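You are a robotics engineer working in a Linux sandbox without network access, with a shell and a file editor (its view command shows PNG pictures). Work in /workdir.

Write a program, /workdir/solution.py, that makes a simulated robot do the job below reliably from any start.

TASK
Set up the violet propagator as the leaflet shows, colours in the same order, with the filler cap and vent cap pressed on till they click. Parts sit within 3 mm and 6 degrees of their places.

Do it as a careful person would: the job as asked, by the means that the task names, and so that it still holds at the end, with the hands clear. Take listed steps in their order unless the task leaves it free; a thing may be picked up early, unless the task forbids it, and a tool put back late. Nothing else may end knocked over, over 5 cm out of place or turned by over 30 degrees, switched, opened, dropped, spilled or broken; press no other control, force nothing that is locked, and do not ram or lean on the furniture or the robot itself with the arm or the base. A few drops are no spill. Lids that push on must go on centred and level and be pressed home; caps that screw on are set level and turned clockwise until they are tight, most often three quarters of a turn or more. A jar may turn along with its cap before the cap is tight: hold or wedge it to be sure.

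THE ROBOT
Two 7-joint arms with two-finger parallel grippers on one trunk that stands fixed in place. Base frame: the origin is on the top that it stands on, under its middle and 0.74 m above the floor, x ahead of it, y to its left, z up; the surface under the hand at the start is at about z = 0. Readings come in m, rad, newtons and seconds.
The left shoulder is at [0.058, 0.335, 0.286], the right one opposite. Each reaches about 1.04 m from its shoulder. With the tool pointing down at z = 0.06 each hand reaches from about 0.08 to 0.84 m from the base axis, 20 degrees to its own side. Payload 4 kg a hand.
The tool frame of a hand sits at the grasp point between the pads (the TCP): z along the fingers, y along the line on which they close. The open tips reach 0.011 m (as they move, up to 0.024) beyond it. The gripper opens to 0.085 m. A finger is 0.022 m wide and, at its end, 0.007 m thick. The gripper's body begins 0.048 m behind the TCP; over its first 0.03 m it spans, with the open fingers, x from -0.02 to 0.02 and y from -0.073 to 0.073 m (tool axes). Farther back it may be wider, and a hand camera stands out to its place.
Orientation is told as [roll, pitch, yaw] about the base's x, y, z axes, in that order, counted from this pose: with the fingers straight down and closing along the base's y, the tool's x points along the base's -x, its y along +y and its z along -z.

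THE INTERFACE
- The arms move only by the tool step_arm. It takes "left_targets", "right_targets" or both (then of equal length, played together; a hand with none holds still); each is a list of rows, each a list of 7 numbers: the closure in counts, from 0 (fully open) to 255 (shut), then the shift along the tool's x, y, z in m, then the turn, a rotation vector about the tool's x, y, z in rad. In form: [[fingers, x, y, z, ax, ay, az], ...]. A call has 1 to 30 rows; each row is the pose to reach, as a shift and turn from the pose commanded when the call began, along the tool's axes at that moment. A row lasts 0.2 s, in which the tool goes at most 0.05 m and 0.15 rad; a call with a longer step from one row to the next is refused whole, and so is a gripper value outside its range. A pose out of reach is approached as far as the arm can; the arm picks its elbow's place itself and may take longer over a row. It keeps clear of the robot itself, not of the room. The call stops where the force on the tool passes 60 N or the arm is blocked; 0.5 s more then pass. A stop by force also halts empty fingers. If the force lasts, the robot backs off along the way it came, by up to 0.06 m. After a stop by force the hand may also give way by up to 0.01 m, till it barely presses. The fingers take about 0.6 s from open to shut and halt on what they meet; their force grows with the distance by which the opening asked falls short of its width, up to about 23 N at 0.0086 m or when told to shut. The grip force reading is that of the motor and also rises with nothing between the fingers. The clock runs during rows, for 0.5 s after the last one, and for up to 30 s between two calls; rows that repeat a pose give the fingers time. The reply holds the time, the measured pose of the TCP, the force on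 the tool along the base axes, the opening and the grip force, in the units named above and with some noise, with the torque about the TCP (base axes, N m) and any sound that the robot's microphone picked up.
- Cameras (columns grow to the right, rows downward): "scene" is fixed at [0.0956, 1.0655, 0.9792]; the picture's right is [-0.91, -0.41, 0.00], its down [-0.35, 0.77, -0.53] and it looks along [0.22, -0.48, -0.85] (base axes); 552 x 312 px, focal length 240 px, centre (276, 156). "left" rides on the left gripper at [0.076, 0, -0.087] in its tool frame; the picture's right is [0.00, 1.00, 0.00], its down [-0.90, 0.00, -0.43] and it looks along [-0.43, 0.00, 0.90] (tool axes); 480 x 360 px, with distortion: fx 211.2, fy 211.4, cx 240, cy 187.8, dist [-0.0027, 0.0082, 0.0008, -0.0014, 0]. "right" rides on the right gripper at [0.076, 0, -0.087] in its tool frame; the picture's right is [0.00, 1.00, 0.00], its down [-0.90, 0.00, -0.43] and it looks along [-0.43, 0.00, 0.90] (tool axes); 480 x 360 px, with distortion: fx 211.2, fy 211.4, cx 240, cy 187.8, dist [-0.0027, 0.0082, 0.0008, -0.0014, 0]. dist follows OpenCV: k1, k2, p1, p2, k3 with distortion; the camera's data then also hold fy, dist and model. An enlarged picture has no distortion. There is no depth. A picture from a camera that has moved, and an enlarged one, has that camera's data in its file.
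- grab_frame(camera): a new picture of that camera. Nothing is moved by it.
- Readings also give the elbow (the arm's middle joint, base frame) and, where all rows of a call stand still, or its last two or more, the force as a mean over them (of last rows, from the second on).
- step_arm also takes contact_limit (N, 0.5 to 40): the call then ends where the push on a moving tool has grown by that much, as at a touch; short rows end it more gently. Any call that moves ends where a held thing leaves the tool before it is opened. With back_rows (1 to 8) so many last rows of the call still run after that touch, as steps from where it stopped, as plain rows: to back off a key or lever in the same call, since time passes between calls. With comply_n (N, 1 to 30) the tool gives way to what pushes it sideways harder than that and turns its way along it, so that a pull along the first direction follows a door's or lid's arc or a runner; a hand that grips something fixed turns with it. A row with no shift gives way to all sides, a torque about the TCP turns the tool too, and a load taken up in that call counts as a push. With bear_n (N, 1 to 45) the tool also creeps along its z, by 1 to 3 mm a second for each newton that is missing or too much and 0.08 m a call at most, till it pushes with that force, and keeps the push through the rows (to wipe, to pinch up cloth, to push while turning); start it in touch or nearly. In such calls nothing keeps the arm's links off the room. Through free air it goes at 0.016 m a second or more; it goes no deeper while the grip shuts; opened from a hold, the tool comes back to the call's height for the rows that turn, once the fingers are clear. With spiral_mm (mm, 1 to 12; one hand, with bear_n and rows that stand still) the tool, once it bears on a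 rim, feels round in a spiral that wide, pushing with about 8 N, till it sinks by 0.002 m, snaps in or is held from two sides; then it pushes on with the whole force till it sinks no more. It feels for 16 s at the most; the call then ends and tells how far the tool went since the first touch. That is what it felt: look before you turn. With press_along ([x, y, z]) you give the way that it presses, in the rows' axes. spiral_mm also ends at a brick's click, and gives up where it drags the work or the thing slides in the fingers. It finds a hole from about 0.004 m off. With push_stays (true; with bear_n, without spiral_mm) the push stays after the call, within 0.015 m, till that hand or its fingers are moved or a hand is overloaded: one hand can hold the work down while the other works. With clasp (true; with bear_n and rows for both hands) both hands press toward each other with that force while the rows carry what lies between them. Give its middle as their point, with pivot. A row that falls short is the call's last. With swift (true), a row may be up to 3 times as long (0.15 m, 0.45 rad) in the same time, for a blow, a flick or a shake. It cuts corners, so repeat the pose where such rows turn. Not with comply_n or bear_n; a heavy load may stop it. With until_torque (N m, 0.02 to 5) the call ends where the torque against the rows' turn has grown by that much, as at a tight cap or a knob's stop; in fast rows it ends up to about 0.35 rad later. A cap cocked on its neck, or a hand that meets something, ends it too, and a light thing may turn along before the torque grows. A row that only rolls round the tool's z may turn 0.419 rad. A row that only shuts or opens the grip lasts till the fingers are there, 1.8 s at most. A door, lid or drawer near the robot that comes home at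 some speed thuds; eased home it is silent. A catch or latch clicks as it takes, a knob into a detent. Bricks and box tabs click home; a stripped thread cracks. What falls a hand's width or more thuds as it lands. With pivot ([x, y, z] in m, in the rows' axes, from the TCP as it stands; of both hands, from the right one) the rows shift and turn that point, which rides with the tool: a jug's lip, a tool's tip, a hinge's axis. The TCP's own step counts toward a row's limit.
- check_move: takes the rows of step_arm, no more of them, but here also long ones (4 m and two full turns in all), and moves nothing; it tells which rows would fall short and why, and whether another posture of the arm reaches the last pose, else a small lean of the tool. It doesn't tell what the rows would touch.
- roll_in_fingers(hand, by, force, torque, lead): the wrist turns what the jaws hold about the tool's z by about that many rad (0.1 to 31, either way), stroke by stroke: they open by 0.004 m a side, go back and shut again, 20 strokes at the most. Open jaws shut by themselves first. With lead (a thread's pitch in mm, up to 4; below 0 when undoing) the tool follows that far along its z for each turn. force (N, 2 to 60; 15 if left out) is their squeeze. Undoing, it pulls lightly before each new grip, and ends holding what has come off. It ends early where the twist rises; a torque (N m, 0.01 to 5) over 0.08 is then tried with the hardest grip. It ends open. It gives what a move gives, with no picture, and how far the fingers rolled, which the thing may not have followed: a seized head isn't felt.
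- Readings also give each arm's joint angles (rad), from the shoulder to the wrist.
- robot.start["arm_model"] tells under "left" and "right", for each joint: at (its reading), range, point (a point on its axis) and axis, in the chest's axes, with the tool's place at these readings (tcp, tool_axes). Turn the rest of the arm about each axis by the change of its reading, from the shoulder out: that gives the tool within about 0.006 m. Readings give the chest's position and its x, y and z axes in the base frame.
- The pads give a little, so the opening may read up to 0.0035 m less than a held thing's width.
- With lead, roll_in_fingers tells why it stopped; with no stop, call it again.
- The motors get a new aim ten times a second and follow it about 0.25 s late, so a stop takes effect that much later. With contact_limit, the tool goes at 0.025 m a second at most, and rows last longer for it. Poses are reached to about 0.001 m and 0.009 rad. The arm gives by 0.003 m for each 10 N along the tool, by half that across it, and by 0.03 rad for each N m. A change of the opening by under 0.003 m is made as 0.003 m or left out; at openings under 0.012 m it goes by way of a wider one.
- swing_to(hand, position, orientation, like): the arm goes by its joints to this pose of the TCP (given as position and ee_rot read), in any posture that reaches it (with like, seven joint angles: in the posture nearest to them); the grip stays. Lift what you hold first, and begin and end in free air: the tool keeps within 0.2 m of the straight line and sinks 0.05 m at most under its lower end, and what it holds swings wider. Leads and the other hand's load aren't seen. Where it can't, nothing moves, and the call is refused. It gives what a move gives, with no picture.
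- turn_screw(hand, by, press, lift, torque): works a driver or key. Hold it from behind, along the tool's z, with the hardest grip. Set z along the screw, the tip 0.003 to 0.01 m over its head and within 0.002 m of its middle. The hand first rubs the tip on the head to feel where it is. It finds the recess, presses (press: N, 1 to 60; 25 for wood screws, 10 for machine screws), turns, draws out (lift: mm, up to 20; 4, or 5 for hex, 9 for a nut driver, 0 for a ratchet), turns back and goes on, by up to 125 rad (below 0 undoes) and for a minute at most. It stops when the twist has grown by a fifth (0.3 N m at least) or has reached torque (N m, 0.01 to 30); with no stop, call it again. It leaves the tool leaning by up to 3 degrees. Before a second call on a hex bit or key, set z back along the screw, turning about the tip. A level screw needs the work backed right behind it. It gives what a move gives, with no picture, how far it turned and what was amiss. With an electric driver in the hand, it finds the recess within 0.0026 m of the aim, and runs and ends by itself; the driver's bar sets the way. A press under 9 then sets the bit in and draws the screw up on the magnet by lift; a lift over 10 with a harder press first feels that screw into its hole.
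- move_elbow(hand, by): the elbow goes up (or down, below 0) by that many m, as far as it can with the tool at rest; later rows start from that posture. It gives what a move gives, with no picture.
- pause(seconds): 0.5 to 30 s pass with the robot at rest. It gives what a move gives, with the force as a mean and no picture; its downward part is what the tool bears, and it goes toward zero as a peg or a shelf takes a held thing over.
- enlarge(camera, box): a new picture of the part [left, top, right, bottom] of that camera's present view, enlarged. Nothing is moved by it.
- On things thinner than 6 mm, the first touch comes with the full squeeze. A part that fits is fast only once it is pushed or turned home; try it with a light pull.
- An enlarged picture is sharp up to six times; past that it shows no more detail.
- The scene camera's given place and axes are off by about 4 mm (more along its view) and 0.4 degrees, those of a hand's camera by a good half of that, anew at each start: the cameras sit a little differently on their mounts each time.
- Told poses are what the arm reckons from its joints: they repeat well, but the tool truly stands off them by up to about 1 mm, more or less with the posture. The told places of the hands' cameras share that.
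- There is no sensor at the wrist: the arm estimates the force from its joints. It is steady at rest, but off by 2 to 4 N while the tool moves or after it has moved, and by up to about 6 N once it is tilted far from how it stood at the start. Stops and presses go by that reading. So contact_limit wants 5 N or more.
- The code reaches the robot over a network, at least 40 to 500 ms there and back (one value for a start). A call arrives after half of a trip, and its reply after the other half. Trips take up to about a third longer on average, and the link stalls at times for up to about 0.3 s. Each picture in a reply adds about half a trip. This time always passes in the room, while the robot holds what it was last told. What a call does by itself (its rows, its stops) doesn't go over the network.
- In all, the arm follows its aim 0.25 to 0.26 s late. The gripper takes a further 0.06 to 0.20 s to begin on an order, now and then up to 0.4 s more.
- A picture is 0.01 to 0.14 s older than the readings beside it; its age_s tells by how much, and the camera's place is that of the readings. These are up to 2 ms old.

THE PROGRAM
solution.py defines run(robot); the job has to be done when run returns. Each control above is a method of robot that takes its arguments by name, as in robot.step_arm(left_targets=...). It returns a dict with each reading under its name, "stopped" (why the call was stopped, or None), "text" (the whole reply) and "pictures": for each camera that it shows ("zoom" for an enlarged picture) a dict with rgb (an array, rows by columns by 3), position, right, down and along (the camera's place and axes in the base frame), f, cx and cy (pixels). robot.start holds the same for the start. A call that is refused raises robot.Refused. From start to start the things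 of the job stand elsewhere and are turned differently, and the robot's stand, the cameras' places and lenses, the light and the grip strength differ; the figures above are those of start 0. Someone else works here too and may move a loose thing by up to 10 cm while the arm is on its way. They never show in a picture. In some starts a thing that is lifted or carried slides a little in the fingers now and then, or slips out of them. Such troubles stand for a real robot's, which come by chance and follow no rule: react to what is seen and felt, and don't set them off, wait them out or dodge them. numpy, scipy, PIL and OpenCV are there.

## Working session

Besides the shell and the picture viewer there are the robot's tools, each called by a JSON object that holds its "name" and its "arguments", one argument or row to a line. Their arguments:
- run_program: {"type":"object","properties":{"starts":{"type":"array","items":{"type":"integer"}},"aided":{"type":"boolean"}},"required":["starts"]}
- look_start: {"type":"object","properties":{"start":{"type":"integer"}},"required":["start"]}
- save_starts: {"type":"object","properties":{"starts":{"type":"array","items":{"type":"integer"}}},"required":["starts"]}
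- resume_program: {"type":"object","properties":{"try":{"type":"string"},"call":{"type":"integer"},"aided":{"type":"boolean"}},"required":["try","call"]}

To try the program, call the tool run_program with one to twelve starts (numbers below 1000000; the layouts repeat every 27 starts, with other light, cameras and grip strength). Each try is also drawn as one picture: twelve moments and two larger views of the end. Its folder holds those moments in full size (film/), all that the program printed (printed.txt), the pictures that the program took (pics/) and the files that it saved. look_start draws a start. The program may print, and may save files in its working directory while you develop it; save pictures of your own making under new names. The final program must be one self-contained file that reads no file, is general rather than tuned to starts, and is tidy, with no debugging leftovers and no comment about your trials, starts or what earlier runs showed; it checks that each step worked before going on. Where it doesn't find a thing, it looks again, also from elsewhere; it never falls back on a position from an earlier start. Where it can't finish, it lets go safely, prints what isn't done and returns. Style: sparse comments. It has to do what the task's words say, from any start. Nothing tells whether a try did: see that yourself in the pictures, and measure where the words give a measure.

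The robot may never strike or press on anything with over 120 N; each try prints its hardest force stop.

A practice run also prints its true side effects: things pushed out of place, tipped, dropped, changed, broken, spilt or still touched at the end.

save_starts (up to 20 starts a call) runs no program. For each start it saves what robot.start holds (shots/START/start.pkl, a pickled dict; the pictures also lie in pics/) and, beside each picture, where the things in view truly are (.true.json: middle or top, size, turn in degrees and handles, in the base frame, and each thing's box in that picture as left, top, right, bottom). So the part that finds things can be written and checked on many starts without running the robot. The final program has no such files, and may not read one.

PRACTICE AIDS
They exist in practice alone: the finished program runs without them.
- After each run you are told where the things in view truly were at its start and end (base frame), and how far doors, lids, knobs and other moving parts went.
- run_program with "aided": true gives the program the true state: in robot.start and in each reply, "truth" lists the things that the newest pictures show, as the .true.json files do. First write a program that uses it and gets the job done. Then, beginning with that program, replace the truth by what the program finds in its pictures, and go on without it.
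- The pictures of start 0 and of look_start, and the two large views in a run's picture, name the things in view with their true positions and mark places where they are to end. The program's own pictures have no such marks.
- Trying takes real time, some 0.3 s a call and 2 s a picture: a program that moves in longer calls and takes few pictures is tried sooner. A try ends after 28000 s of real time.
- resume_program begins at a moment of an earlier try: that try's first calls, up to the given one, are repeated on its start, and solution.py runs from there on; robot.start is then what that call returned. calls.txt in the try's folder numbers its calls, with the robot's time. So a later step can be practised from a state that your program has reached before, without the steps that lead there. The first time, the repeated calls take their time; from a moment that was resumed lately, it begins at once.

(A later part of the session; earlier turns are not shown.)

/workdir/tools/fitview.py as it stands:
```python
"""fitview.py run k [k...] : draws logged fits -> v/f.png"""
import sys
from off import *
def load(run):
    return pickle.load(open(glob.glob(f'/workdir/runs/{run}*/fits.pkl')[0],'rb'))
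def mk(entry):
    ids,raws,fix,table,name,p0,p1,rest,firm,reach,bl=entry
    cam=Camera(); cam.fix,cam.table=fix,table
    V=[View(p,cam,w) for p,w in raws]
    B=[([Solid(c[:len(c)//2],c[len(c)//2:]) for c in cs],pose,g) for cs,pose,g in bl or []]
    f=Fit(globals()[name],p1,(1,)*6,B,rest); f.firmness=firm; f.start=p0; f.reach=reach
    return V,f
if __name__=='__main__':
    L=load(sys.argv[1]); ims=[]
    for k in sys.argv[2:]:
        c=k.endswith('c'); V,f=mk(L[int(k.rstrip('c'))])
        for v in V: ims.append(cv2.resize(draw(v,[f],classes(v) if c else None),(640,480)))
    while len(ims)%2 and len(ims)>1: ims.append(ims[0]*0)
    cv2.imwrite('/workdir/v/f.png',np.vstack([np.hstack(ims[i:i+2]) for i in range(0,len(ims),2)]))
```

{"name": "resume_program", "arguments": {
  "try": "012_start1",
  "call": 55
}}

```text
start 1: the program ran to its end; ended at 437 s after 255 calls; force stops 0; side effects: vp dome is still touched; picture: runs/015_start1/film.png
truly, at the start (base frame, m): water trough middle [0.444, 0.39, 0.024], turned -89.0 degrees; pot holder middle [0.417, 0.658, 0.034], turned -179.0 degrees; pink pot middle [0.174, 0.441, 0.037], turned 70.0 degrees; pink plant label middle [0.401, 0.104, 0.03], turned -58.0 degrees; blue pot middle [0.27, 0.04, 0.037], turned 159.0 degrees; blue plant label middle [0.359, 0.172, 0.03], turned -58.0 degrees; yellow pot middle [0.237, 0.146, 0.037], turned -20.0 degrees; yellow plant label middle [0.422, 0.07, 0.03], turned -58.0 degrees; purple pot middle [0.283, 0.227, 0.037], turned 18.0 degrees; purple plant label middle [0.379, 0.137, 0.03], turned -58.0 degrees; clear dome middle [0.274, 0.796, 0.048], turned -176.0 degrees; filler cap middle [0.308, 0.518, 0.008], turned 129.0 degrees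; vent cap middle [0.326, 0.358, 0.007], turned 165.0 degrees; label stand middle [0.39, 0.121, 0.011], turned -58.0 degrees; hanger hook middle [0.395, -0.185, 0.071], turned -90.0 degrees; propagator leaflet middle [0.624, 0.334, 0.133], turned -90.0 degrees
truly, at the end (base frame, m): water trough middle [0.445, 0.39, 0.024], turned -89.0 degrees; pot holder middle [0.444, 0.392, 0.038], turned 91.0 degrees; pink pot middle [0.433, 0.274, 0.048], turned -9.0 degrees; pink plant label middle [0.482, 0.274, 0.066], turned -89.0 degrees; blue pot middle [0.426, 0.353, 0.065], turned -146.0 degrees; blue plant label middle [0.48, 0.344, 0.066], turned -89.0 degrees; yellow pot middle [0.43, 0.439, 0.048], turned 96.0 degrees; yellow plant label middle [0.479, 0.441, 0.066], turned -89.0 degrees; purple pot middle [0.419, 0.518, 0.065], turned 119.0 degrees; purple plant label middle [0.476, 0.51, 0.066], turned -89.0 degrees; clear dome middle [0.446, 0.392, 0.157], turned -89.0 degrees; filler cap middle [0.478, 0.392, 0.052], turned 89.0 degrees; vent cap middle [0.326, 0.358, 0.007], turned 165.0 degrees; propagator leaflet middle [0.624, 0.334, 0.133], turned -90.0 degrees; label stand middle [0.392, 0.123, 0.011], turned -54.0 degrees; hanger hook middle [0.395, -0.185, 0.071], turned -90.0 degrees
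y", line 1270, in bring
    if not self.follow(arm, support, self.focus(arm, thing)):
           ~~~~~~~~~~~^^^^^^^^^^^^^^^^^^^^^^^^^^^^^^^^^^^^^^
  File "solution.py", line 1172, in follow
    raise Trouble(f"the {thing.name} is not where it was")
<run_path>.Trouble: the trough is not where it was
```

```bash
cd /workdir; cut -c1-200 runs/015_start1/log.txt | head -90
```

```text
  60  112.3   fit#0 trough sup 0.92 col 0.82 at [444.7,390.,-0.2] 91.5 chg [-1.2,1.7,0.8][-0.1,0.,0.1] 
  61  112.3   fit#1 holder sup 0.89 col 0.67 at [447.3,391.2,72.1] 91.8 chg [-0.,-0.1,0.1][-0.1,-0.,0.1]  seat [1.2,-2.4,69.3][-0.2,-0.,0.3]
  61  112.3   fit#2 trough sup 0.90 col 0.99 at [444.6,390.,-0.1] 91.5 chg [0.,0.1,0.1][0.1,-0.,-0.] 
  63  114.3   fit#3 holder sup 0.83 col 0.45 at [445.6,389.7,56.1] 91.5 chg [0.1,-0.6,0.6][-0.4,0.1,0.1]  seat [-0.3,-0.8,53.2][-0.6,0.1,-0.]
  63  114.3   fit#4 trough sup 0.96 col 1.00 at [444.9,390.,-0.1] 91.4 chg [0.,-0.3,0.][-0.2,-0.,-0.] 
  64  117.7     l step_arm {'contact_limit': 6} moved [-0.1,0.4,-44.4] z 79.9 F [-1.5,-1.,0.2] w 8.2 
  65  120.2     l step_arm {'contact_limit': 6} moved [0.6,0.,-6.] z 73.9 F [-0.1,-1.3,2.5] w 8.2 stopped in row 9 (left hand): the force on the tool changed by as much as was asked; the commanded pos
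  68  123.1   fit#5 holder sup 0.86 col 0.53 at [444.7,390.,4.6] 91.4 chg [-0.,0.3,1.7][0.2,-0.,0.]  seat [-0.,0.3,1.7][0.2,-0.,0.]
  68  123.1 STATE after set_in holder
  68  123.1 PLAN pink pot ('left', 'yaw -129', 'tilt 26') 0.6s
  73  129.2   fit#6 pink pot sup 0.63 col 0.97 at [174.7,440.8,-1.] 94.8 chg [-1.2,-0.1,0.6][0.1,-0.4,-0.9] 
  75  132.4     l step_arm {'contact_limit': 8} moved [0.4,0.6,-23.4] z 57.7 F [-0.8,0.7,0.] w 72.1 
  78  135.8   fit#7 pink pot sup 0.67 col 0.99 at [175.2,440.3,34.6] 95.2 chg [-0.6,0.6,0.4][0.2,0.,0.3] 
  78  135.8 STATE after take pink pot
  83  141.7   fit#8 holder sup 0.81 col 0.45 at [444.2,390.1,4.9] 91.4 chg [0.1,0.5,0.2][0.,-0.2,-0.]  seat [0.1,0.8,1.9][0.2,-0.2,-0.]
  84  141.7   fit#9 pink pot sup 0.81 col 0.96 at [435.2,271.1,68.1] 16.2 chg [0.8,-1.,1.3][0.2,0.5,-0.4]  seat [-0.5,-2.,56.6][0.4,0.3,-75.2]
  84  141.7   fit#10 holder sup 0.77 col 0.37 at [444.,390.1,4.6] 91.4 chg [-0.,0.2,-0.3][0.,0.1,0.]  seat [-0.1,0.5,1.4][0.2,0.,0.1]
  86  143.9   fit#11 pink pot sup 0.82 col 0.91 at [432.8,272.1,51.9] 16.0 chg [0.1,-0.,0.1][-0.,-0.,-0.2]  seat [0.5,0.2,40.6][-0.2,0.1,-75.4]
  86  143.9   fit#12 holder sup 0.75 col 0.58 at [443.9,389.8,4.3] 91.5 chg [-0.3,0.,-0.3][-0.,0.2,0.1]  seat [-0.3,0.3,1.4][0.1,0.2,0.1]
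  87  146.7     l step_arm {'contact_limit': 6} moved [0.6,0.1,-32.5] z 76.5 F [0.8,0.7,0.4] w 52.4 
  88  149.4     l step_arm {'contact_limit': 6} moved [0.1,0.,-7.5] z 69.0 F [2.,0.7,0.6] w 52.4 stopped in row 10 (left hand): the force on the tool changed by as much as was asked; the commanded pos
  91  152.1   fit#13 pink pot sup 0.87 col 0.64 at [433.8,272.,12.6] 16.5 chg [0.8,0.3,1.1][0.2,-0.1,-0.1]  seat [0.5,-0.7,1.1][0.1,-0.3,-75.1]
  91  152.1 STATE after set_in pink pot
  91  152.1 PLAN blue pot ('left', 'yaw 67', 'tilt 9') 0.6s
  97  160.4   fit#14 blue pot sup 0.58 col 0.83 at [272.4,41.6,-2.7] 125.1 chg [2.3,-1.5,-1.1][0.1,0.,-1.7] 
  99  163.5     l step_arm {'contact_limit': 8} moved [-0.1,-0.5,-21.9] z 55.8 F [0.1,0.4,0.8] w 71.7 
 102  166.6   fit#15 blue pot sup 0.53 col 0.48 at [276.5,47.3,31.7] 124.9 chg [2.7,-5.1,-0.4][-5.7,-3.1,-0.1] 
 102  166.6 STATE after take blue pot
 108  173.7   fit#16 holder sup 0.81 col 0.49 at [444.5,390.1,4.6] 91.3 chg [0.3,-0.6,0.3][-0.3,-0.,-0.2]  seat [0.3,-0.3,2.][-0.1,-0.1,-0.2]
 109  173.7   fit#17 blue pot sup 0.60 col 0.64 at [432.8,338.4,65.4] -178.0 chg [-0.7,2.1,-1.2][2.4,0.8,0.5]  seat [-3.5,-1.2,53.8][1.4,2.3,90.7]
 109  173.7   fit#18 holder sup 0.85 col 0.49 at [444.5,390.1,4.7] 91.3 chg [-0.1,0.,0.][-0.,0.,0.]  seat [-0.1,0.3,1.8][0.1,-0.,0.]
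 111  175.9   fit#19 blue pot sup 0.60 col 0.69 at [431.3,341.5,52.4] -178.9 chg [0.1,0.2,0.1][0.2,-0.1,-0.]  seat [-0.3,0.2,40.7][0.3,0.2,89.7]
 111  175.9   fit#20 holder sup 0.88 col 0.51 at [444.6,390.,4.8] 91.4 chg [-0.,-0.2,0.1][0.1,-0.1,0.]  seat [-0.,0.1,1.8][0.2,-0.1,0.]
 112  178.1     l step_arm {'contact_limit': 6} moved [0.7,-0.2,-14.5] z 97.8 F [-1.3,0.9,2.8] w 52.0 stopped in row 6 (left hand): the force on the tool changed by as much as was asked; the commanded
 115  180.8   fit#21 blue pot sup 0.16 col 0.00 at [428.3,345.6,-5.7] -175.6 chg [3.4,-3.9,-17.4][0.4,-1.,3.1]  seat [3.9,3.4,-17.4][1.1,-0.5,93.1]
 115  180.8 STATE after set_in blue pot
 115  180.8 PLAN yellow pot ('left', 'yaw 21', 'tilt 17') 0.9s
 120  188.2   fit#22 yellow pot sup 0.68 col 0.69 at [240.1,146.9,-7.8] 125.2 chg [0.2,-2.7,-3.9][0.1,-0.1,-0.8] 
 122  191.2     l step_arm {'contact_limit': 8} moved [1.3,0.8,-21.1] z 52.1 F [-0.2,-0.5,1.] w 72.1 
 125  194.5   fit#23 yellow pot sup 0.70 col 0.53 at [240.1,146.8,28.8] 124.7 chg [0.3,0.8,1.9][-0.8,0.2,-0.6] 
 125  194.5 STATE after take yellow pot
 131  201.9   fit#24 holder sup 0.83 col 0.78 at [445.,390.2,5.] 91.4 chg [0.2,-0.4,0.2][0.2,-0.,0.1]  seat [0.1,-0.1,1.9][0.4,-0.1,0.1]
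 132  201.9   fit#25 yellow pot sup 0.68 col 0.49 at [429.9,437.7,66.4] -118.9 chg [-0.,-0.1,-0.1][-0.1,0.,-0.2]  seat [-0.1,0.,54.4][-0.3,0.2,149.6]
 132  201.9   fit#26 holder sup 0.76 col 0.85 at [445.,390.1,4.9] 91.4 chg [-0.1,0.,-0.1][0.,0.,0.]  seat [-0.1,0.3,1.6][0.2,-0.,0.]
 134  203.9   fit#27 yellow pot sup 0.69 col 0.54 at [431.2,436.9,52.4] -118.5 chg [0.5,1.1,0.2][1.3,-0.6,-0.1]  seat [-0.9,-1.2,40.5][1.5,1.5,150.1]
 134  203.9   fit#28 holder sup 0.81 col 0.85 at [445.2,390.,4.7] 91.4 chg [-0.2,-0.2,-0.2][-0.,0.1,-0.]  seat [-0.2,0.1,1.5][0.1,0.,0.]
 135  206.7     l step_arm {'contact_limit': 6} moved [0.,0.2,-32.1] z 78.4 F [0.,0.1,2.2] w 52.0 
 136  209.7     l step_arm {'contact_limit': 6} moved [0.1,-0.1,-11.2] z 67.2 F [-0.3,0.3,5.2] w 52.0 stopped in row 11 (left hand): the force on the tool changed by as much as was asked; the commande
 139  212.6   fit#29 yellow pot sup 0.68 col 0.82 at [433.8,433.7,12.7] -117.0 chg [1.6,5.2,1.1][5.7,-2.7,1.4]  seat [-4.,-3.7,1.1][5.6,6.5,151.2]
 139  212.6 STATE after set_in yellow pot
 139  212.6 PLAN purple pot ('left', 'yaw 25', 'tilt 17') 0.7s
 145  220.6   fit#30 purple pot sup 0.59 col 0.78 at [285.8,229.,-3.8] 59.5 chg [2.3,0.2,-2.4][-0.,0.2,4.1] 
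 147  223.8     l step_arm {'contact_limit': 8} moved [-0.7,-0.9,-21.9] z 55.3 F [0.,0.6,1.4] w 72.1 
 150  226.8   fit#31 purple pot sup 0.68 col 0.43 at [290.,229.7,30.3] 59.0 chg [2.8,-1.7,-0.6][-3.1,-4.9,-0.5] 
 150  226.8 STATE after take purple pot
 156  234.3   fit#32 holder sup 0.84 col 0.83 at [446.,389.9,4.5] 91.2 chg [-0.,-0.7,-0.2][-0.1,-0.,-0.3]  seat [-0.1,-0.4,1.5][0.1,-0.1,-0.3]
 157  234.3   fit#33 purple pot sup 0.65 col 0.39 at [429.6,507.8,66.5] 166.4 chg [0.,-0.,-0.][-0.1,-0.,-0.]  seat [0.2,-0.1,55.][-0.1,-0.3,75.2]
 157  234.3   fit#34 holder sup 0.94 col 0.88 at [446.,389.7,4.6] 91.2 chg [-0.2,-0.,0.2][-0.,-0.,0.1]  seat [-0.3,0.2,1.9][0.1,-0.1,0.1]
 159  236.4   fit#35 purple pot sup 0.62 col 0.42 at [429.8,506.9,52.6] 166.1 chg [-0.3,-0.2,0.2][-0.2,0.4,-0.3]  seat [-0.5,-0.4,40.9][-0.1,0.6,74.8]
 159  236.4   fit#36 holder sup 0.86 col 0.85 at [446.,389.7,4.4] 91.1 chg [-0.,-0.,-0.3][0.1,-0.1,-0.1]  seat [-0.,0.3,1.4][0.2,-0.1,-0.1]
 160  238.7     l step_arm {'contact_limit': 6} moved [0.8,-0.8,-14.6] z 96.9 F [-1.2,-1.2,1.7] w 52.0 stopped in row 7 (left hand): the force on the tool changed by as much as was asked; the commande
 163  241.3   fit#37 purple pot sup 0.29 col 0.38 at [428.2,506.1,2.9] 167.8 chg [1.2,1.7,-8.6][1.6,0.9,1.7]  seat [-1.3,1.5,-8.6][0.8,1.8,76.7]
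 163  241.3 STATE after set_in purple pot
 163  241.3 PLAN pink label ('left', 'yaw 123', 'tilt 0') 0.2s
 170  251.4   fit#38 pink label sup 0.95 col 0.94 at [402.,104.2,8.2] -58.3 chg [0.3,-0.3,0.2][-0.3,0.,-1.1] 
 172  254.6     l step_arm {'contact_limit': 8} moved [0.9,0.4,-27.4] z 58.8 F [-0.1,0.5,0.7] w 21.8 
 175  257.8   fit#39 pink label sup 0.95 col 0.86 at [404.1,104.7,44.3] -58.0 chg [-0.7,0.2,0.4][0.4,0.5,0.3] 
 175  257.8 STATE after take pink label
 178  261.8   fit#40 holder sup 0.86 col 0.33 at [444.7,390.1,4.3] 91.1 chg [0.4,1.3,-0.][0.1,0.1,-0.]  seat [0.4,1.6,1.7][0.3,0.1,-0.]
 179  261.8   fit#41 pink label sup 0.99 col 1.00 at [485.3,271.9,80.] -88.7 chg [0.4,-0.1,0.9][0.,0.1,-0.]  seat [-1.,-2.1,35.7][0.,-0.1,-179.8]
 179  261.8   fit#42 holder sup 0.82 col 0.27 at [445.,390.4,4.3] 91.1 chg [0.3,-0.3,0.][-0.3,-0.2,0.]  seat [0.2,-0.,1.7][-0.1,-0.2,0.]
 181  264.0   fit#43 pink label sup 1.00 col 1.00 at [482.8,273.1,61.8] -89.4 chg [0.4,0.1,0.7][0.1,-0.2,-0.2]  seat [0.2,0.4,17.7][-0.3,0.,179.5]
 181  264.0   fit#44 holder sup 0.90 col 0.43 at [442.5,389.,5.2] 92.4 chg [-1.3,2.6,0.9][-0.,0.,1.3]  seat [-1.3,2.9,2.6][0.1,-0.,1.3]
 183  265.1   fit#45 pink label sup 0.97 col 0.98 at [483.3,272.,59.7] -87.7 chg [0.1,-0.1,0.2][-0.1,-0.1,-0.]  seat [-0.5,-0.,14.6][0.1,-0.1,179.9]
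 183  265.1   fit#46 holder sup 0.86 col 0.49 at [448.1,391.5,3.5] 89.6 chg [2.2,-5.7,-1.8][0.,0.,-2.7]  seat [2.2,-5.4,-0.1][0.2,-0.,-2.7]
 185  266.2   fit#47 pink label sup 0.98 col 1.00 at [484.1,272.6,57.6] -90.0 chg [0.7,-0.1,-0.1][-0.2,0.6,0.]  seat [-0.6,-0.9,14.2][0.9,0.3,-179.6]
 185  266.2   fit#48 holder sup 0.78 col 0.46 at [448.7,391.3,3.8] 89.5 chg [-0.1,-0.6,0.3][0.,-0.1,-0.2]  seat [-0.2,-0.3,2.][0.2,-0.1,-0.1]
 187  267.3   fit#49 pink label sup 0.99 col 1.00 at [483.2,272.9,60.8] -90.4 chg [-0.,0.1,0.][0.1,0.,0.1]  seat [0.1,0.3,17.3][-0.2,-0.3,-179.9]
 187  267.3   fit#50 holder sup 0.78 col 0.51 at [444.4,388.7,5.5] 91.6 chg [-2.6,4.3,1.8][-0.3,0.3,2.1]  seat [-2.6,4.6,3.5][-0.1,0.3,2.1]
 189  272.4     l step_arm {'contact_limit': 6} moved [-0.1,-0.1,-16.9] z 95.7 F [-1.5,0.5,1.6] w 2.0 stopped in row 17 (left hand): the force on the tool changed by as much as was asked; the commande
 192  275.1   fit#51 pink label sup 0.85 col 0.90 at [483.3,274.8,46.8] -84.2 chg [-2.9,-0.,0.7][1.3,2.9,4.2]  seat [2.9,0.,0.7][4.5,-2.1,-175.7]
 192  275.1 STATE after set_in pink label
 192  275.1 PLAN blue label ('left', 'yaw 122', 'tilt 0') 0.1s
 197  281.3   fit#52 blue label sup 0.62 col 0.00 at [362.2,171.1,8.1] -67.8 chg [2.2,1.2,-0.2][-0.1,0.,-9.5] 
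 197  281.3   fit#53 blue label sup 0.76 col 0.49 at [365.6,175.6,8.1] -57.3 chg [-0.6,0.2,0.1][0.3,-0.,6.8] 
 197  281.3   fit#54 blue label sup 0.76 col 0.49 at [365.6,175.6,8.1] 122.7 chg [0.6,-0.2,0.1][-0.3,0.,7.2] 
 199  284.6     l step_arm {'contact_limit': 8} moved [-0.5,0.,-26.8] z 59.2 F [-1.2,0.1,1.2] w 22.1 
 202  287.4   fit#55 blue label sup 0.95 col 0.99 at [366.1,177.1,44.] -57.3 chg [-1.1,0.4,0.5][0.6,1.1,-0.1] 
 202  287.4 STATE after take blue label
 207  294.3   fit#56 holder sup 0.76 col 0.53 at [444.9,389.6,4.1] 91.4 chg [0.9,-0.5,-1.4][0.4,-0.1,-0.2]  seat [0.9,-0.2,0.3][0.6,-0.2,-0.2]
```

View /workdir/runs/015_start1/film.png

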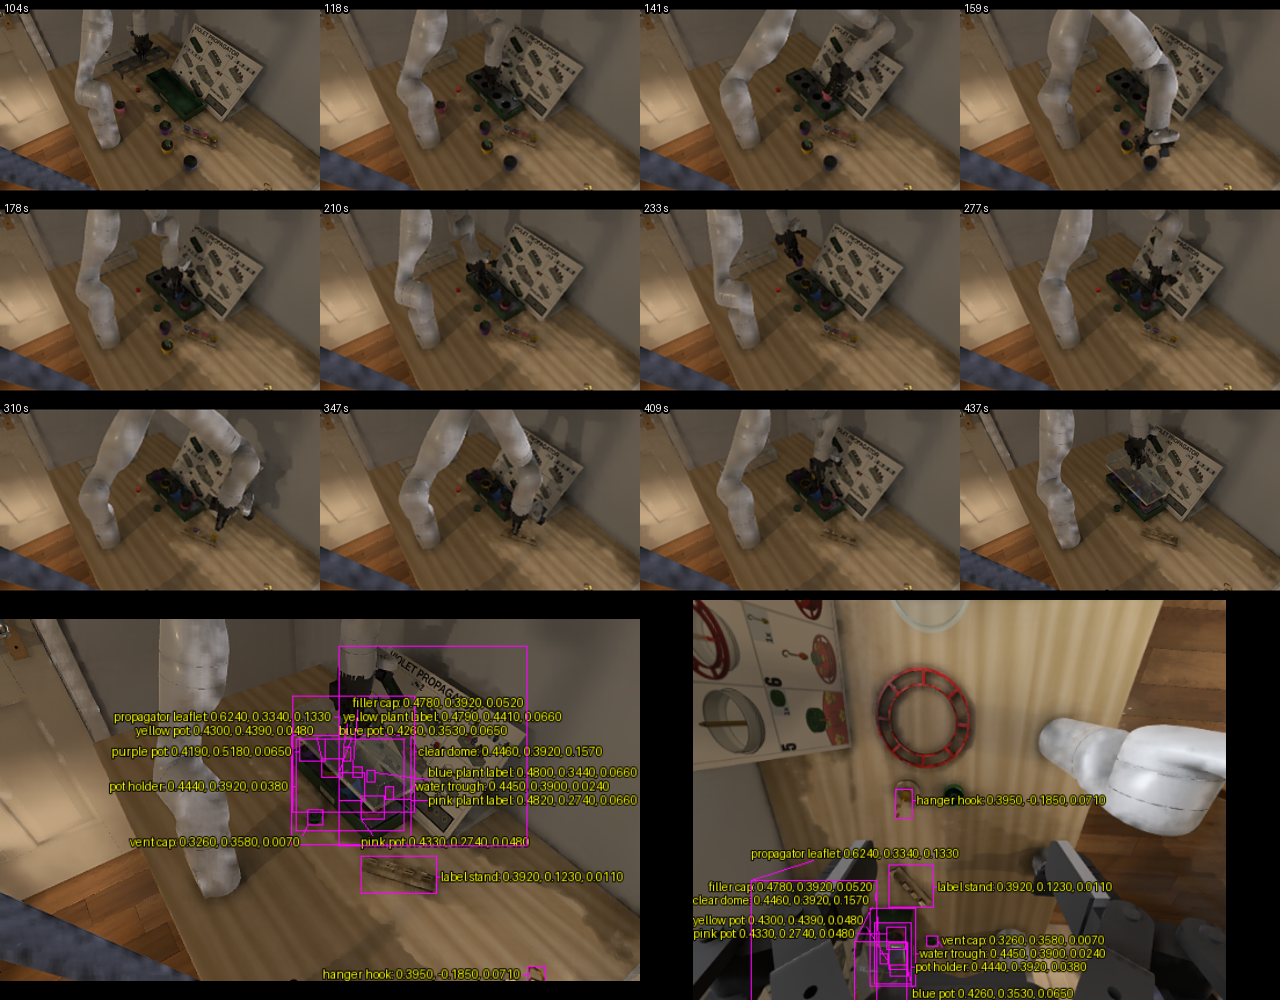

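```bash
cd /workdir; cut -c1-180 runs/015_start1/log.txt | sed -n '91,160p' | grep -v "^ *File\|^  *[~^]" ; cd tools; python3 fitview.py 015 14 15 19 21
```

```text
 208  294.3   fit#57 blue label sup 0.98 col 1.00 at [482.6,340.6,80.6] -88.1 chg [1.,-0.2,-0.1][-0.2,-0.,0.2]  seat [-2.,-0.4,36.5][-0.4,-0.6,-179.4]
 208  294.3   fit#58 holder sup 0.71 col 0.66 at [444.9,389.9,3.6] 91.5 chg [0.2,-0.,-0.6][-0.2,-0.,0.1]  seat [0.2,0.2,1.2][-0.,-0.,0.1]
 210  296.6   fit#59 blue label sup 0.99 col 1.00 at [481.7,342.6,61.8] -88.7 chg [0.2,-0.,0.4][-0.,0.,-0.1]  seat [-0.3,0.4,18.1][-0.1,-0.5,179.8]
 210  296.6   fit#60 holder sup 0.82 col 0.70 at [445.7,389.1,5.9] 91.1 chg [-0.9,-0.8,2.3][-0.5,-0.1,-0.3]  seat [-0.9,-0.5,4.][-0.3,-0.1,-0.3]
 212  297.7   fit#61 blue label sup 1.00 col 1.00 at [482.7,341.4,59.5] -88.9 chg [0.2,0.2,0.6][0.1,0.1,-0.2]  seat [-0.4,-0.5,13.3][-0.1,0.4,179.9]
 212  297.7   fit#62 holder sup 0.80 col 0.70 at [445.9,388.7,5.7] 91.1 chg [-0.3,-0.2,-0.3][0.1,0.2,-0.1]  seat [-0.3,0.1,1.5][0.3,0.1,-0.1]
 213  301.6     l step_arm {'contact_limit': 6} moved [-0.3,-0.4,-12.] z 97.3 F [0.1,0.6,1.5] w 2.0 stopped in row 15 (left hand): the force on the tool changed by as much as was a
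 216  304.3   fit#63 blue label sup 0.99 col 0.98 at [483.2,339.4,48.] -88.8 chg [2.1,0.7,1.9][0.4,-1.3,0.1]  seat [-2.1,-0.7,1.9][-2.,-0.7,-179.9]
 216  304.3 STATE after set_in blue label
 216  304.3 PLAN yellow label ('left', 'yaw 123', 'tilt 0') 0.1s
 221  311.4   fit#64 yellow label sup 0.50 col 0.36 at [430.3,72.8,7.5] -52.1 chg [1.5,-1.1,-0.7][-0.2,0.1,5.1] 
 223  314.8     l step_arm {'contact_limit': 8} moved [-0.8,-0.3,-26.5] z 58.5 F [-1.6,0.3,2.4] w 22.1 
 226  317.9   fit#65 yellow label sup 0.77 col 0.56 at [431.7,72.1,42.4] -52.5 chg [0.8,0.2,-0.3][0.3,-0.4,-0.3] 
 226  317.9 STATE after take yellow label
 231  326.0   fit#66 holder sup 0.82 col 0.85 at [446.,389.2,5.7] 91.3 chg [0.4,-0.1,0.][0.2,-0.2,0.2]  seat [0.4,0.2,1.7][0.3,-0.2,0.3]
 232  326.0   fit#67 yellow label sup 0.51 col 0.54 at [481.4,437.9,80.4] -88.7 chg [-0.5,-0.3,-0.1][-0.8,0.3,0.2]  seat [0.,-0.9,34.5][0.,-0.8,179.9]
 232  326.0   fit#68 holder sup 0.92 col 0.99 at [445.9,389.1,5.6] 91.3 chg [-0.1,0.1,-0.1][0.1,0.1,-0.]  seat [-0.1,0.4,1.7][0.3,0.,-0.]
 234  328.1   fit#69 yellow label sup 0.61 col 0.51 at [480.5,437.6,62.8] -89.2 chg [0.3,-0.1,-0.1][-0.7,0.,0.]  seat [-0.3,0.2,17.][-0.7,-1.2,179.5]
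 234  328.1   fit#70 holder sup 1.00 col 0.97 at [445.9,388.9,6.1] 91.2 chg [-0.2,-0.,0.5][-0.1,-0.3,-0.1]  seat [-0.2,0.3,2.2][0.1,-0.3,-0.]
 235  332.4     l step_arm {'contact_limit': 6} moved [0.3,-0.6,-19.8] z 94.6 F [0.4,0.4,2.5] w 2.0 
 238  335.0   fit#71 yellow label sup 0.97 col 0.90 at [480.8,439.,49.6] -89.0 chg [-1.6,0.1,3.1][0.1,0.,-0.2]  seat [1.6,-0.1,3.1][-0.1,0.1,179.8]
 238  335.0 STATE after set_in yellow label
 238  335.0 PLAN purple label ('left', 'yaw 128', 'tilt 0') 0.1s
 244  343.8   fit#72 purple label sup 0.75 col 0.61 at [379.8,138.7,8.] -53.9 chg [-3.,0.5,0.5][0.6,-0.,-1.8] 
 246  347.0     l step_arm {'contact_limit': 8} moved [0.5,-0.4,-27.4] z 58.9 F [0.8,-0.9,2.8] w 22.1 
 249  350.3   fit#73 purple label sup 0.96 col 0.97 at [380.6,139.8,43.9] -53.8 chg [-0.9,0.2,0.3][0.4,0.9,-0.1] 
 249  350.3 STATE after take purple label
 255  359.2   fit#74 holder sup 0.81 col 0.95 at [446.6,391.1,4.4] 91.5 chg [2.2,-0.7,-1.7][0.,0.1,0.3]  seat [2.2,-0.4,0.][0.2,0.1,0.3]
 256  359.2   fit#75 purple label sup 0.98 col 1.00 at [479.7,507.3,82.1] -88.6 chg [0.3,-0.,0.5][0.1,0.2,0.2]  seat [-2.5,-0.3,37.2][-0.5,0.1,179.8]
 256  359.2   fit#76 holder sup 0.90 col 0.99 at [446.8,390.8,5.1] 91.6 chg [-0.3,-0.2,0.7][-0.2,0.1,0.]  seat [-0.4,0.1,2.4][-0.,0.1,0.1]
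 258  361.4   fit#77 purple label sup 1.00 col 1.00 at [479.8,509.7,63.8] -88.7 chg [0.2,-0.,0.5][-0.1,0.,-0.]  seat [-0.1,-0.6,18.4][-0.1,0.2,179.8]
 258  361.4   fit#78 holder sup 0.83 col 1.00 at [446.6,390.6,5.3] 91.5 chg [-0.2,0.2,0.2][0.1,-0.1,-0.1]  seat [-0.2,0.5,1.9][0.3,-0.1,-0.1]
 260  362.5   fit#79 purple label sup 0.98 col 1.00 at [479.3,509.5,61.6] -88.6 chg [0.1,0.1,0.2][0.2,0.1,0.]  seat [0.,0.1,16.][-0.3,0.7,179.9]
 260  362.5   fit#80 holder sup 0.93 col 0.99 at [446.4,390.4,6.] 91.5 chg [-0.3,0.1,0.7][-0.1,0.1,0.]  seat [-0.3,0.4,2.4][0.1,0.,0.]
 261  367.1     l step_arm {'contact_limit': 6} moved [0.6,0.,-15.9] z 94.5 F [0.3,0.5,1.5] w 2.0 stopped in row 17 (left hand): the force on the tool changed by as much as was ask
 264  370.0   fit#81 purple label sup 0.55 col 0.16 at [479.,508.6,46.8] -90.3 chg [0.6,-0.3,0.5][0.7,-0.,-1.8]  seat [-0.6,0.3,0.5][0.,1.1,178.2]
 264  370.0 STATE after set_in purple label
 264  370.0 PLAN filler cap ('left', 'yaw 158', 'tilt 0') 0.7s
 269  377.2   fit#82 filler cap sup 0.06 col 0.00 at [311.2,523.7,0.] 70.2 chg [4.1,1.7,2.7][-0.,0.1,2.2] 
 269  377.2   fit#83 filler cap sup 0.85 col 0.93 at [241.9,536.3,-1.3] 157.1 chg [0.4,0.3,-1.3][-0.,0.,-0.8] 
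 269  377.2 PLAN filler cap ('left', 'yaw 172', 'tilt 0') 0.8s
 272  380.1   fit#84 filler cap sup 0.07 col 0.00 at [244.5,536.9,0.1] 158.6 chg [-2.2,-1.7,1.4][0.,-0.,1.4] 
 272  380.1   fit#85 filler cap sup 0.82 col 0.94 at [212.9,544.2,-0.8] 170.5 chg [1.,-0.3,-0.8][-0.,0.,-1.7] 
 272  380.1 PLAN filler cap ('left', 'yaw -175', 'tilt 0') 0.8s
 275  382.7   fit#86 filler cap sup 0.91 col 0.94 at [213.7,543.8,0.7] 169.1 chg [-0.9,0.2,1.5][-0.,-0.1,-1.4] 
 277  385.7     l step_arm {'contact_limit': 8} moved [0.4,0.2,-23.] z 28.0 F [-0.8,0.4,0.8] w 42.8 
 280  389.2   fit#87 filler cap sup 0.97 col 0.43 at [214.,544.2,35.9] 169.2 chg [0.9,0.2,0.1][-0.,-0.1,0.1] 
 280  389.2 STATE after take filler cap
 286  395.7   fit#88 holder sup 0.81 col 0.81 at [445.7,391.3,4.5] 91.5 chg [0.9,0.8,-1.5][0.5,0.,0.]  seat [0.9,1.,0.2][0.7,-0.,0.]
 287  395.7   fit#89 filler cap sup 0.94 col 0.81 at [481.2,391.3,81.9] 136.5 chg [-0.5,-0.1,0.7][-0.1,0.1,0.1]  seat [-1.,-1.3,37.6][-0.7,0.3,45.]
 287  395.7   fit#90 holder sup 0.85 col 0.94 at [445.7,391.3,4.4] 91.5 chg [0.,-0.1,-0.1][-0.2,-0.,-0.]  seat [0.,0.2,1.7][0.,-0.1,-0.]
 289  398.1   fit#91 filler cap sup 0.99 col 0.84 at [479.5,392.,58.7] 136.4 chg [0.1,0.,-0.1][0.2,-0.2,-0.1]  seat [-0.2,0.2,14.3][0.4,-0.1,44.9]
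 289  398.1   fit#92 holder sup 0.85 col 0.87 at [445.7,391.2,4.1] 91.6 chg [-0.1,0.1,-0.3][0.,0.2,0.1]  seat [-0.1,0.3,1.4][0.2,0.2,0.1]
 290  401.9     l step_arm {'contact_limit': 6} moved [-0.1,0.1,-11.6] z 73.5 F [-0.1,-0.4,4.2] w 23.1 stopped in row 14 (left hand): the force on the tool changed by as much as wa
 291  405.4     l step_arm {'contact_limit': 30} moved [0.7,-0.2,-2.4] z 71.1 F [-6.2,-1.9,31.2] w 23.1  heard: snap
 294  408.9   fit#93 filler cap sup 0.95 col 0.88 at [479.6,392.2,45.4] 136.9 chg [0.,0.1,1.4][-0.2,-0.4,0.3]  seat [-0.1,0.1,1.4][-0.,-0.5,45.3]
 294  408.9 STATE after set_in filler cap
 294  408.9 PLAN dome ('left', 'yaw 94', 'tilt 0') 0.2s
 300  419.5   fit#94 dome sup 0.61 col 1.00 at [277.,795.8,-0.8] 4.0 chg [-0.6,-1.6,-2.2][-0.1,0.2,-0.2] 
 302  422.7     l step_arm {'contact_limit': 8} moved [0.,-0.2,-27.4] z 100.8 F [-0.6,0.,3.5] w 53.0 
 305  426.1   fit#95 dome sup 0.68 col 1.00 at [277.9,795.4,34.4] 4.0 chg [-0.7,-0.8,-0.2][-0.7,0.4,0.1] 
 305  426.1 STATE after take dome
 310  436.8   fit#96 trough sup 0.72 col 0.12 at [444.9,390.7,-0.4] 91.5 chg [-0.5,1.1,0.3][-0.1,-0.3,-0.1] 
 310  436.8   fit#97 trough sup 0.42 col 0.08 at [557.1,341.5,-1.2] 91.5 chg [-1.6,2.9,-1.2][0.,-0.,-0.2] 
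 310  436.8 Traceback (most recent call last):
    MAIN(job)
    job.set_in(arm,thing)
```

View /workdir/v/f.png

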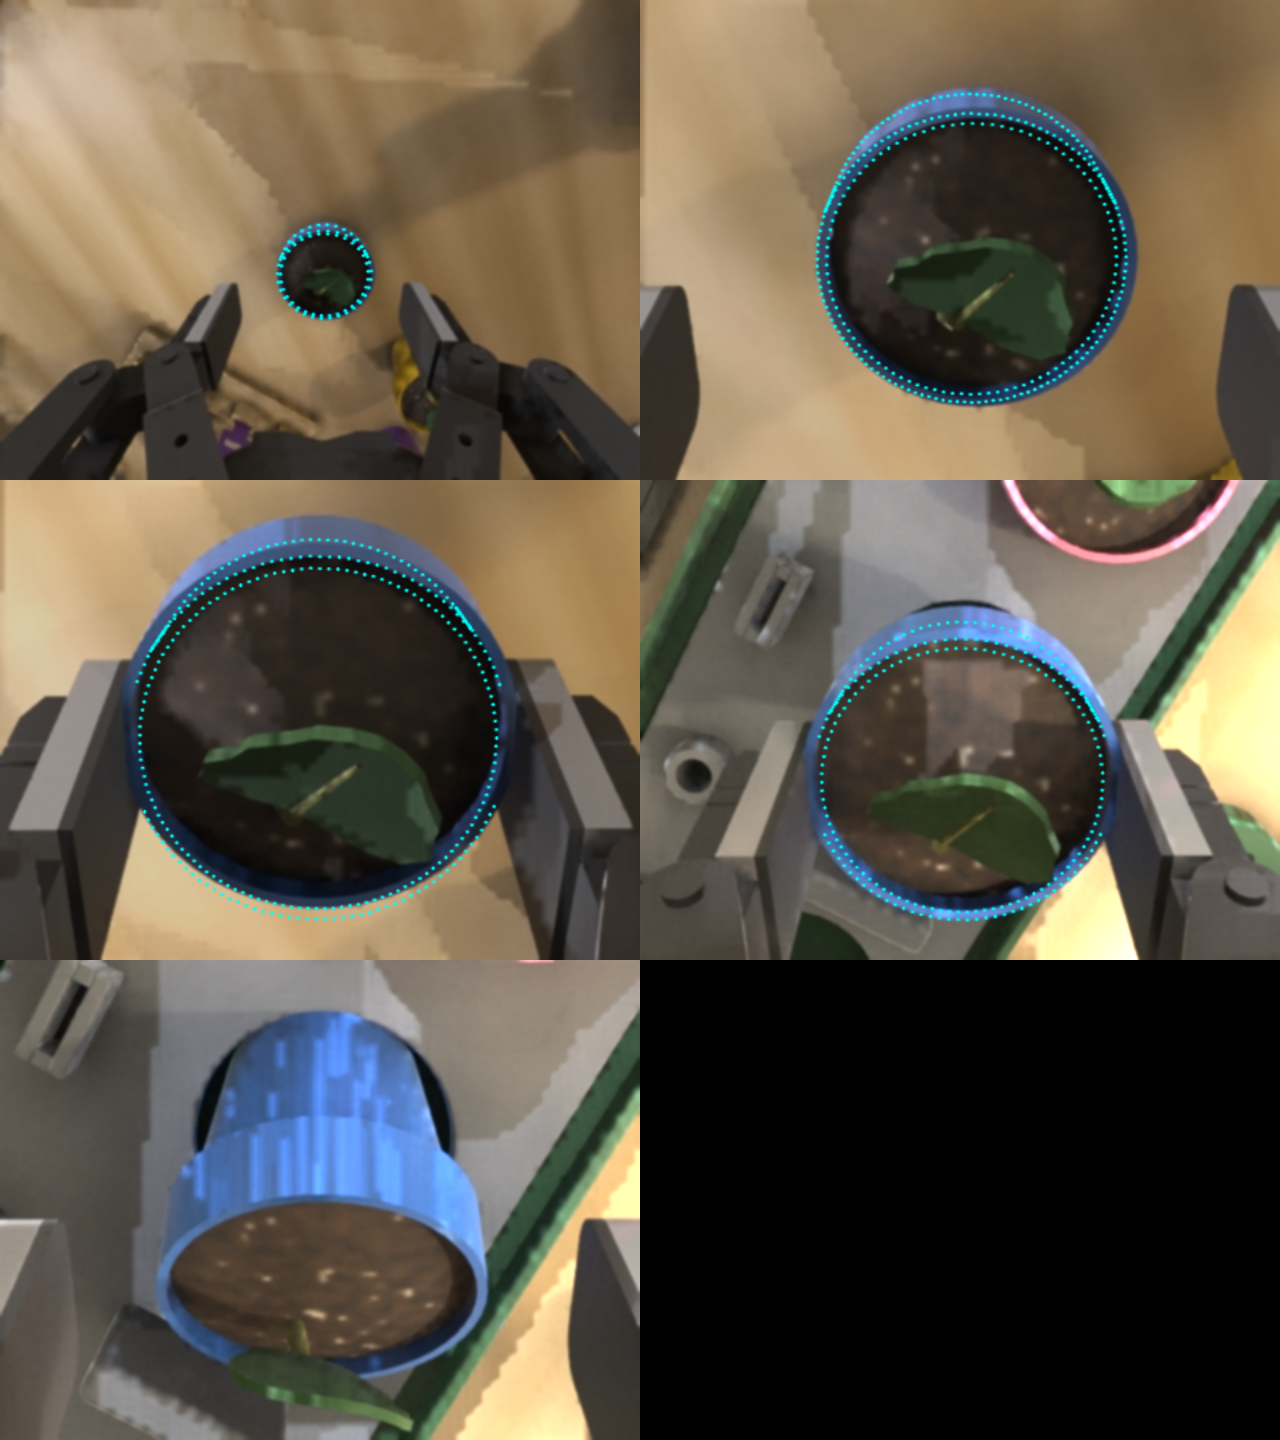

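```bash
cd /workdir/tools; sed -i 's/cv2.resize(draw(v,\[f\],classes(v) if c else None),(640,480))/cv2.resize(draw(v,[f],classes(v) if c else None),(480,360),interpolation=cv2.INTER_AREA)/; s/while len(ims)%2 and len(ims)>1/while len(ims)%3 and len(ims)>3/; s/ims\[i:i+2\]) for i in range(0,len(ims),2)/ims[i:i+3]) for i in range(0,len(ims),3)/' fitview.py; python3 fitview.py 015 38 52 64 46 96
```

```text
(no output)
```

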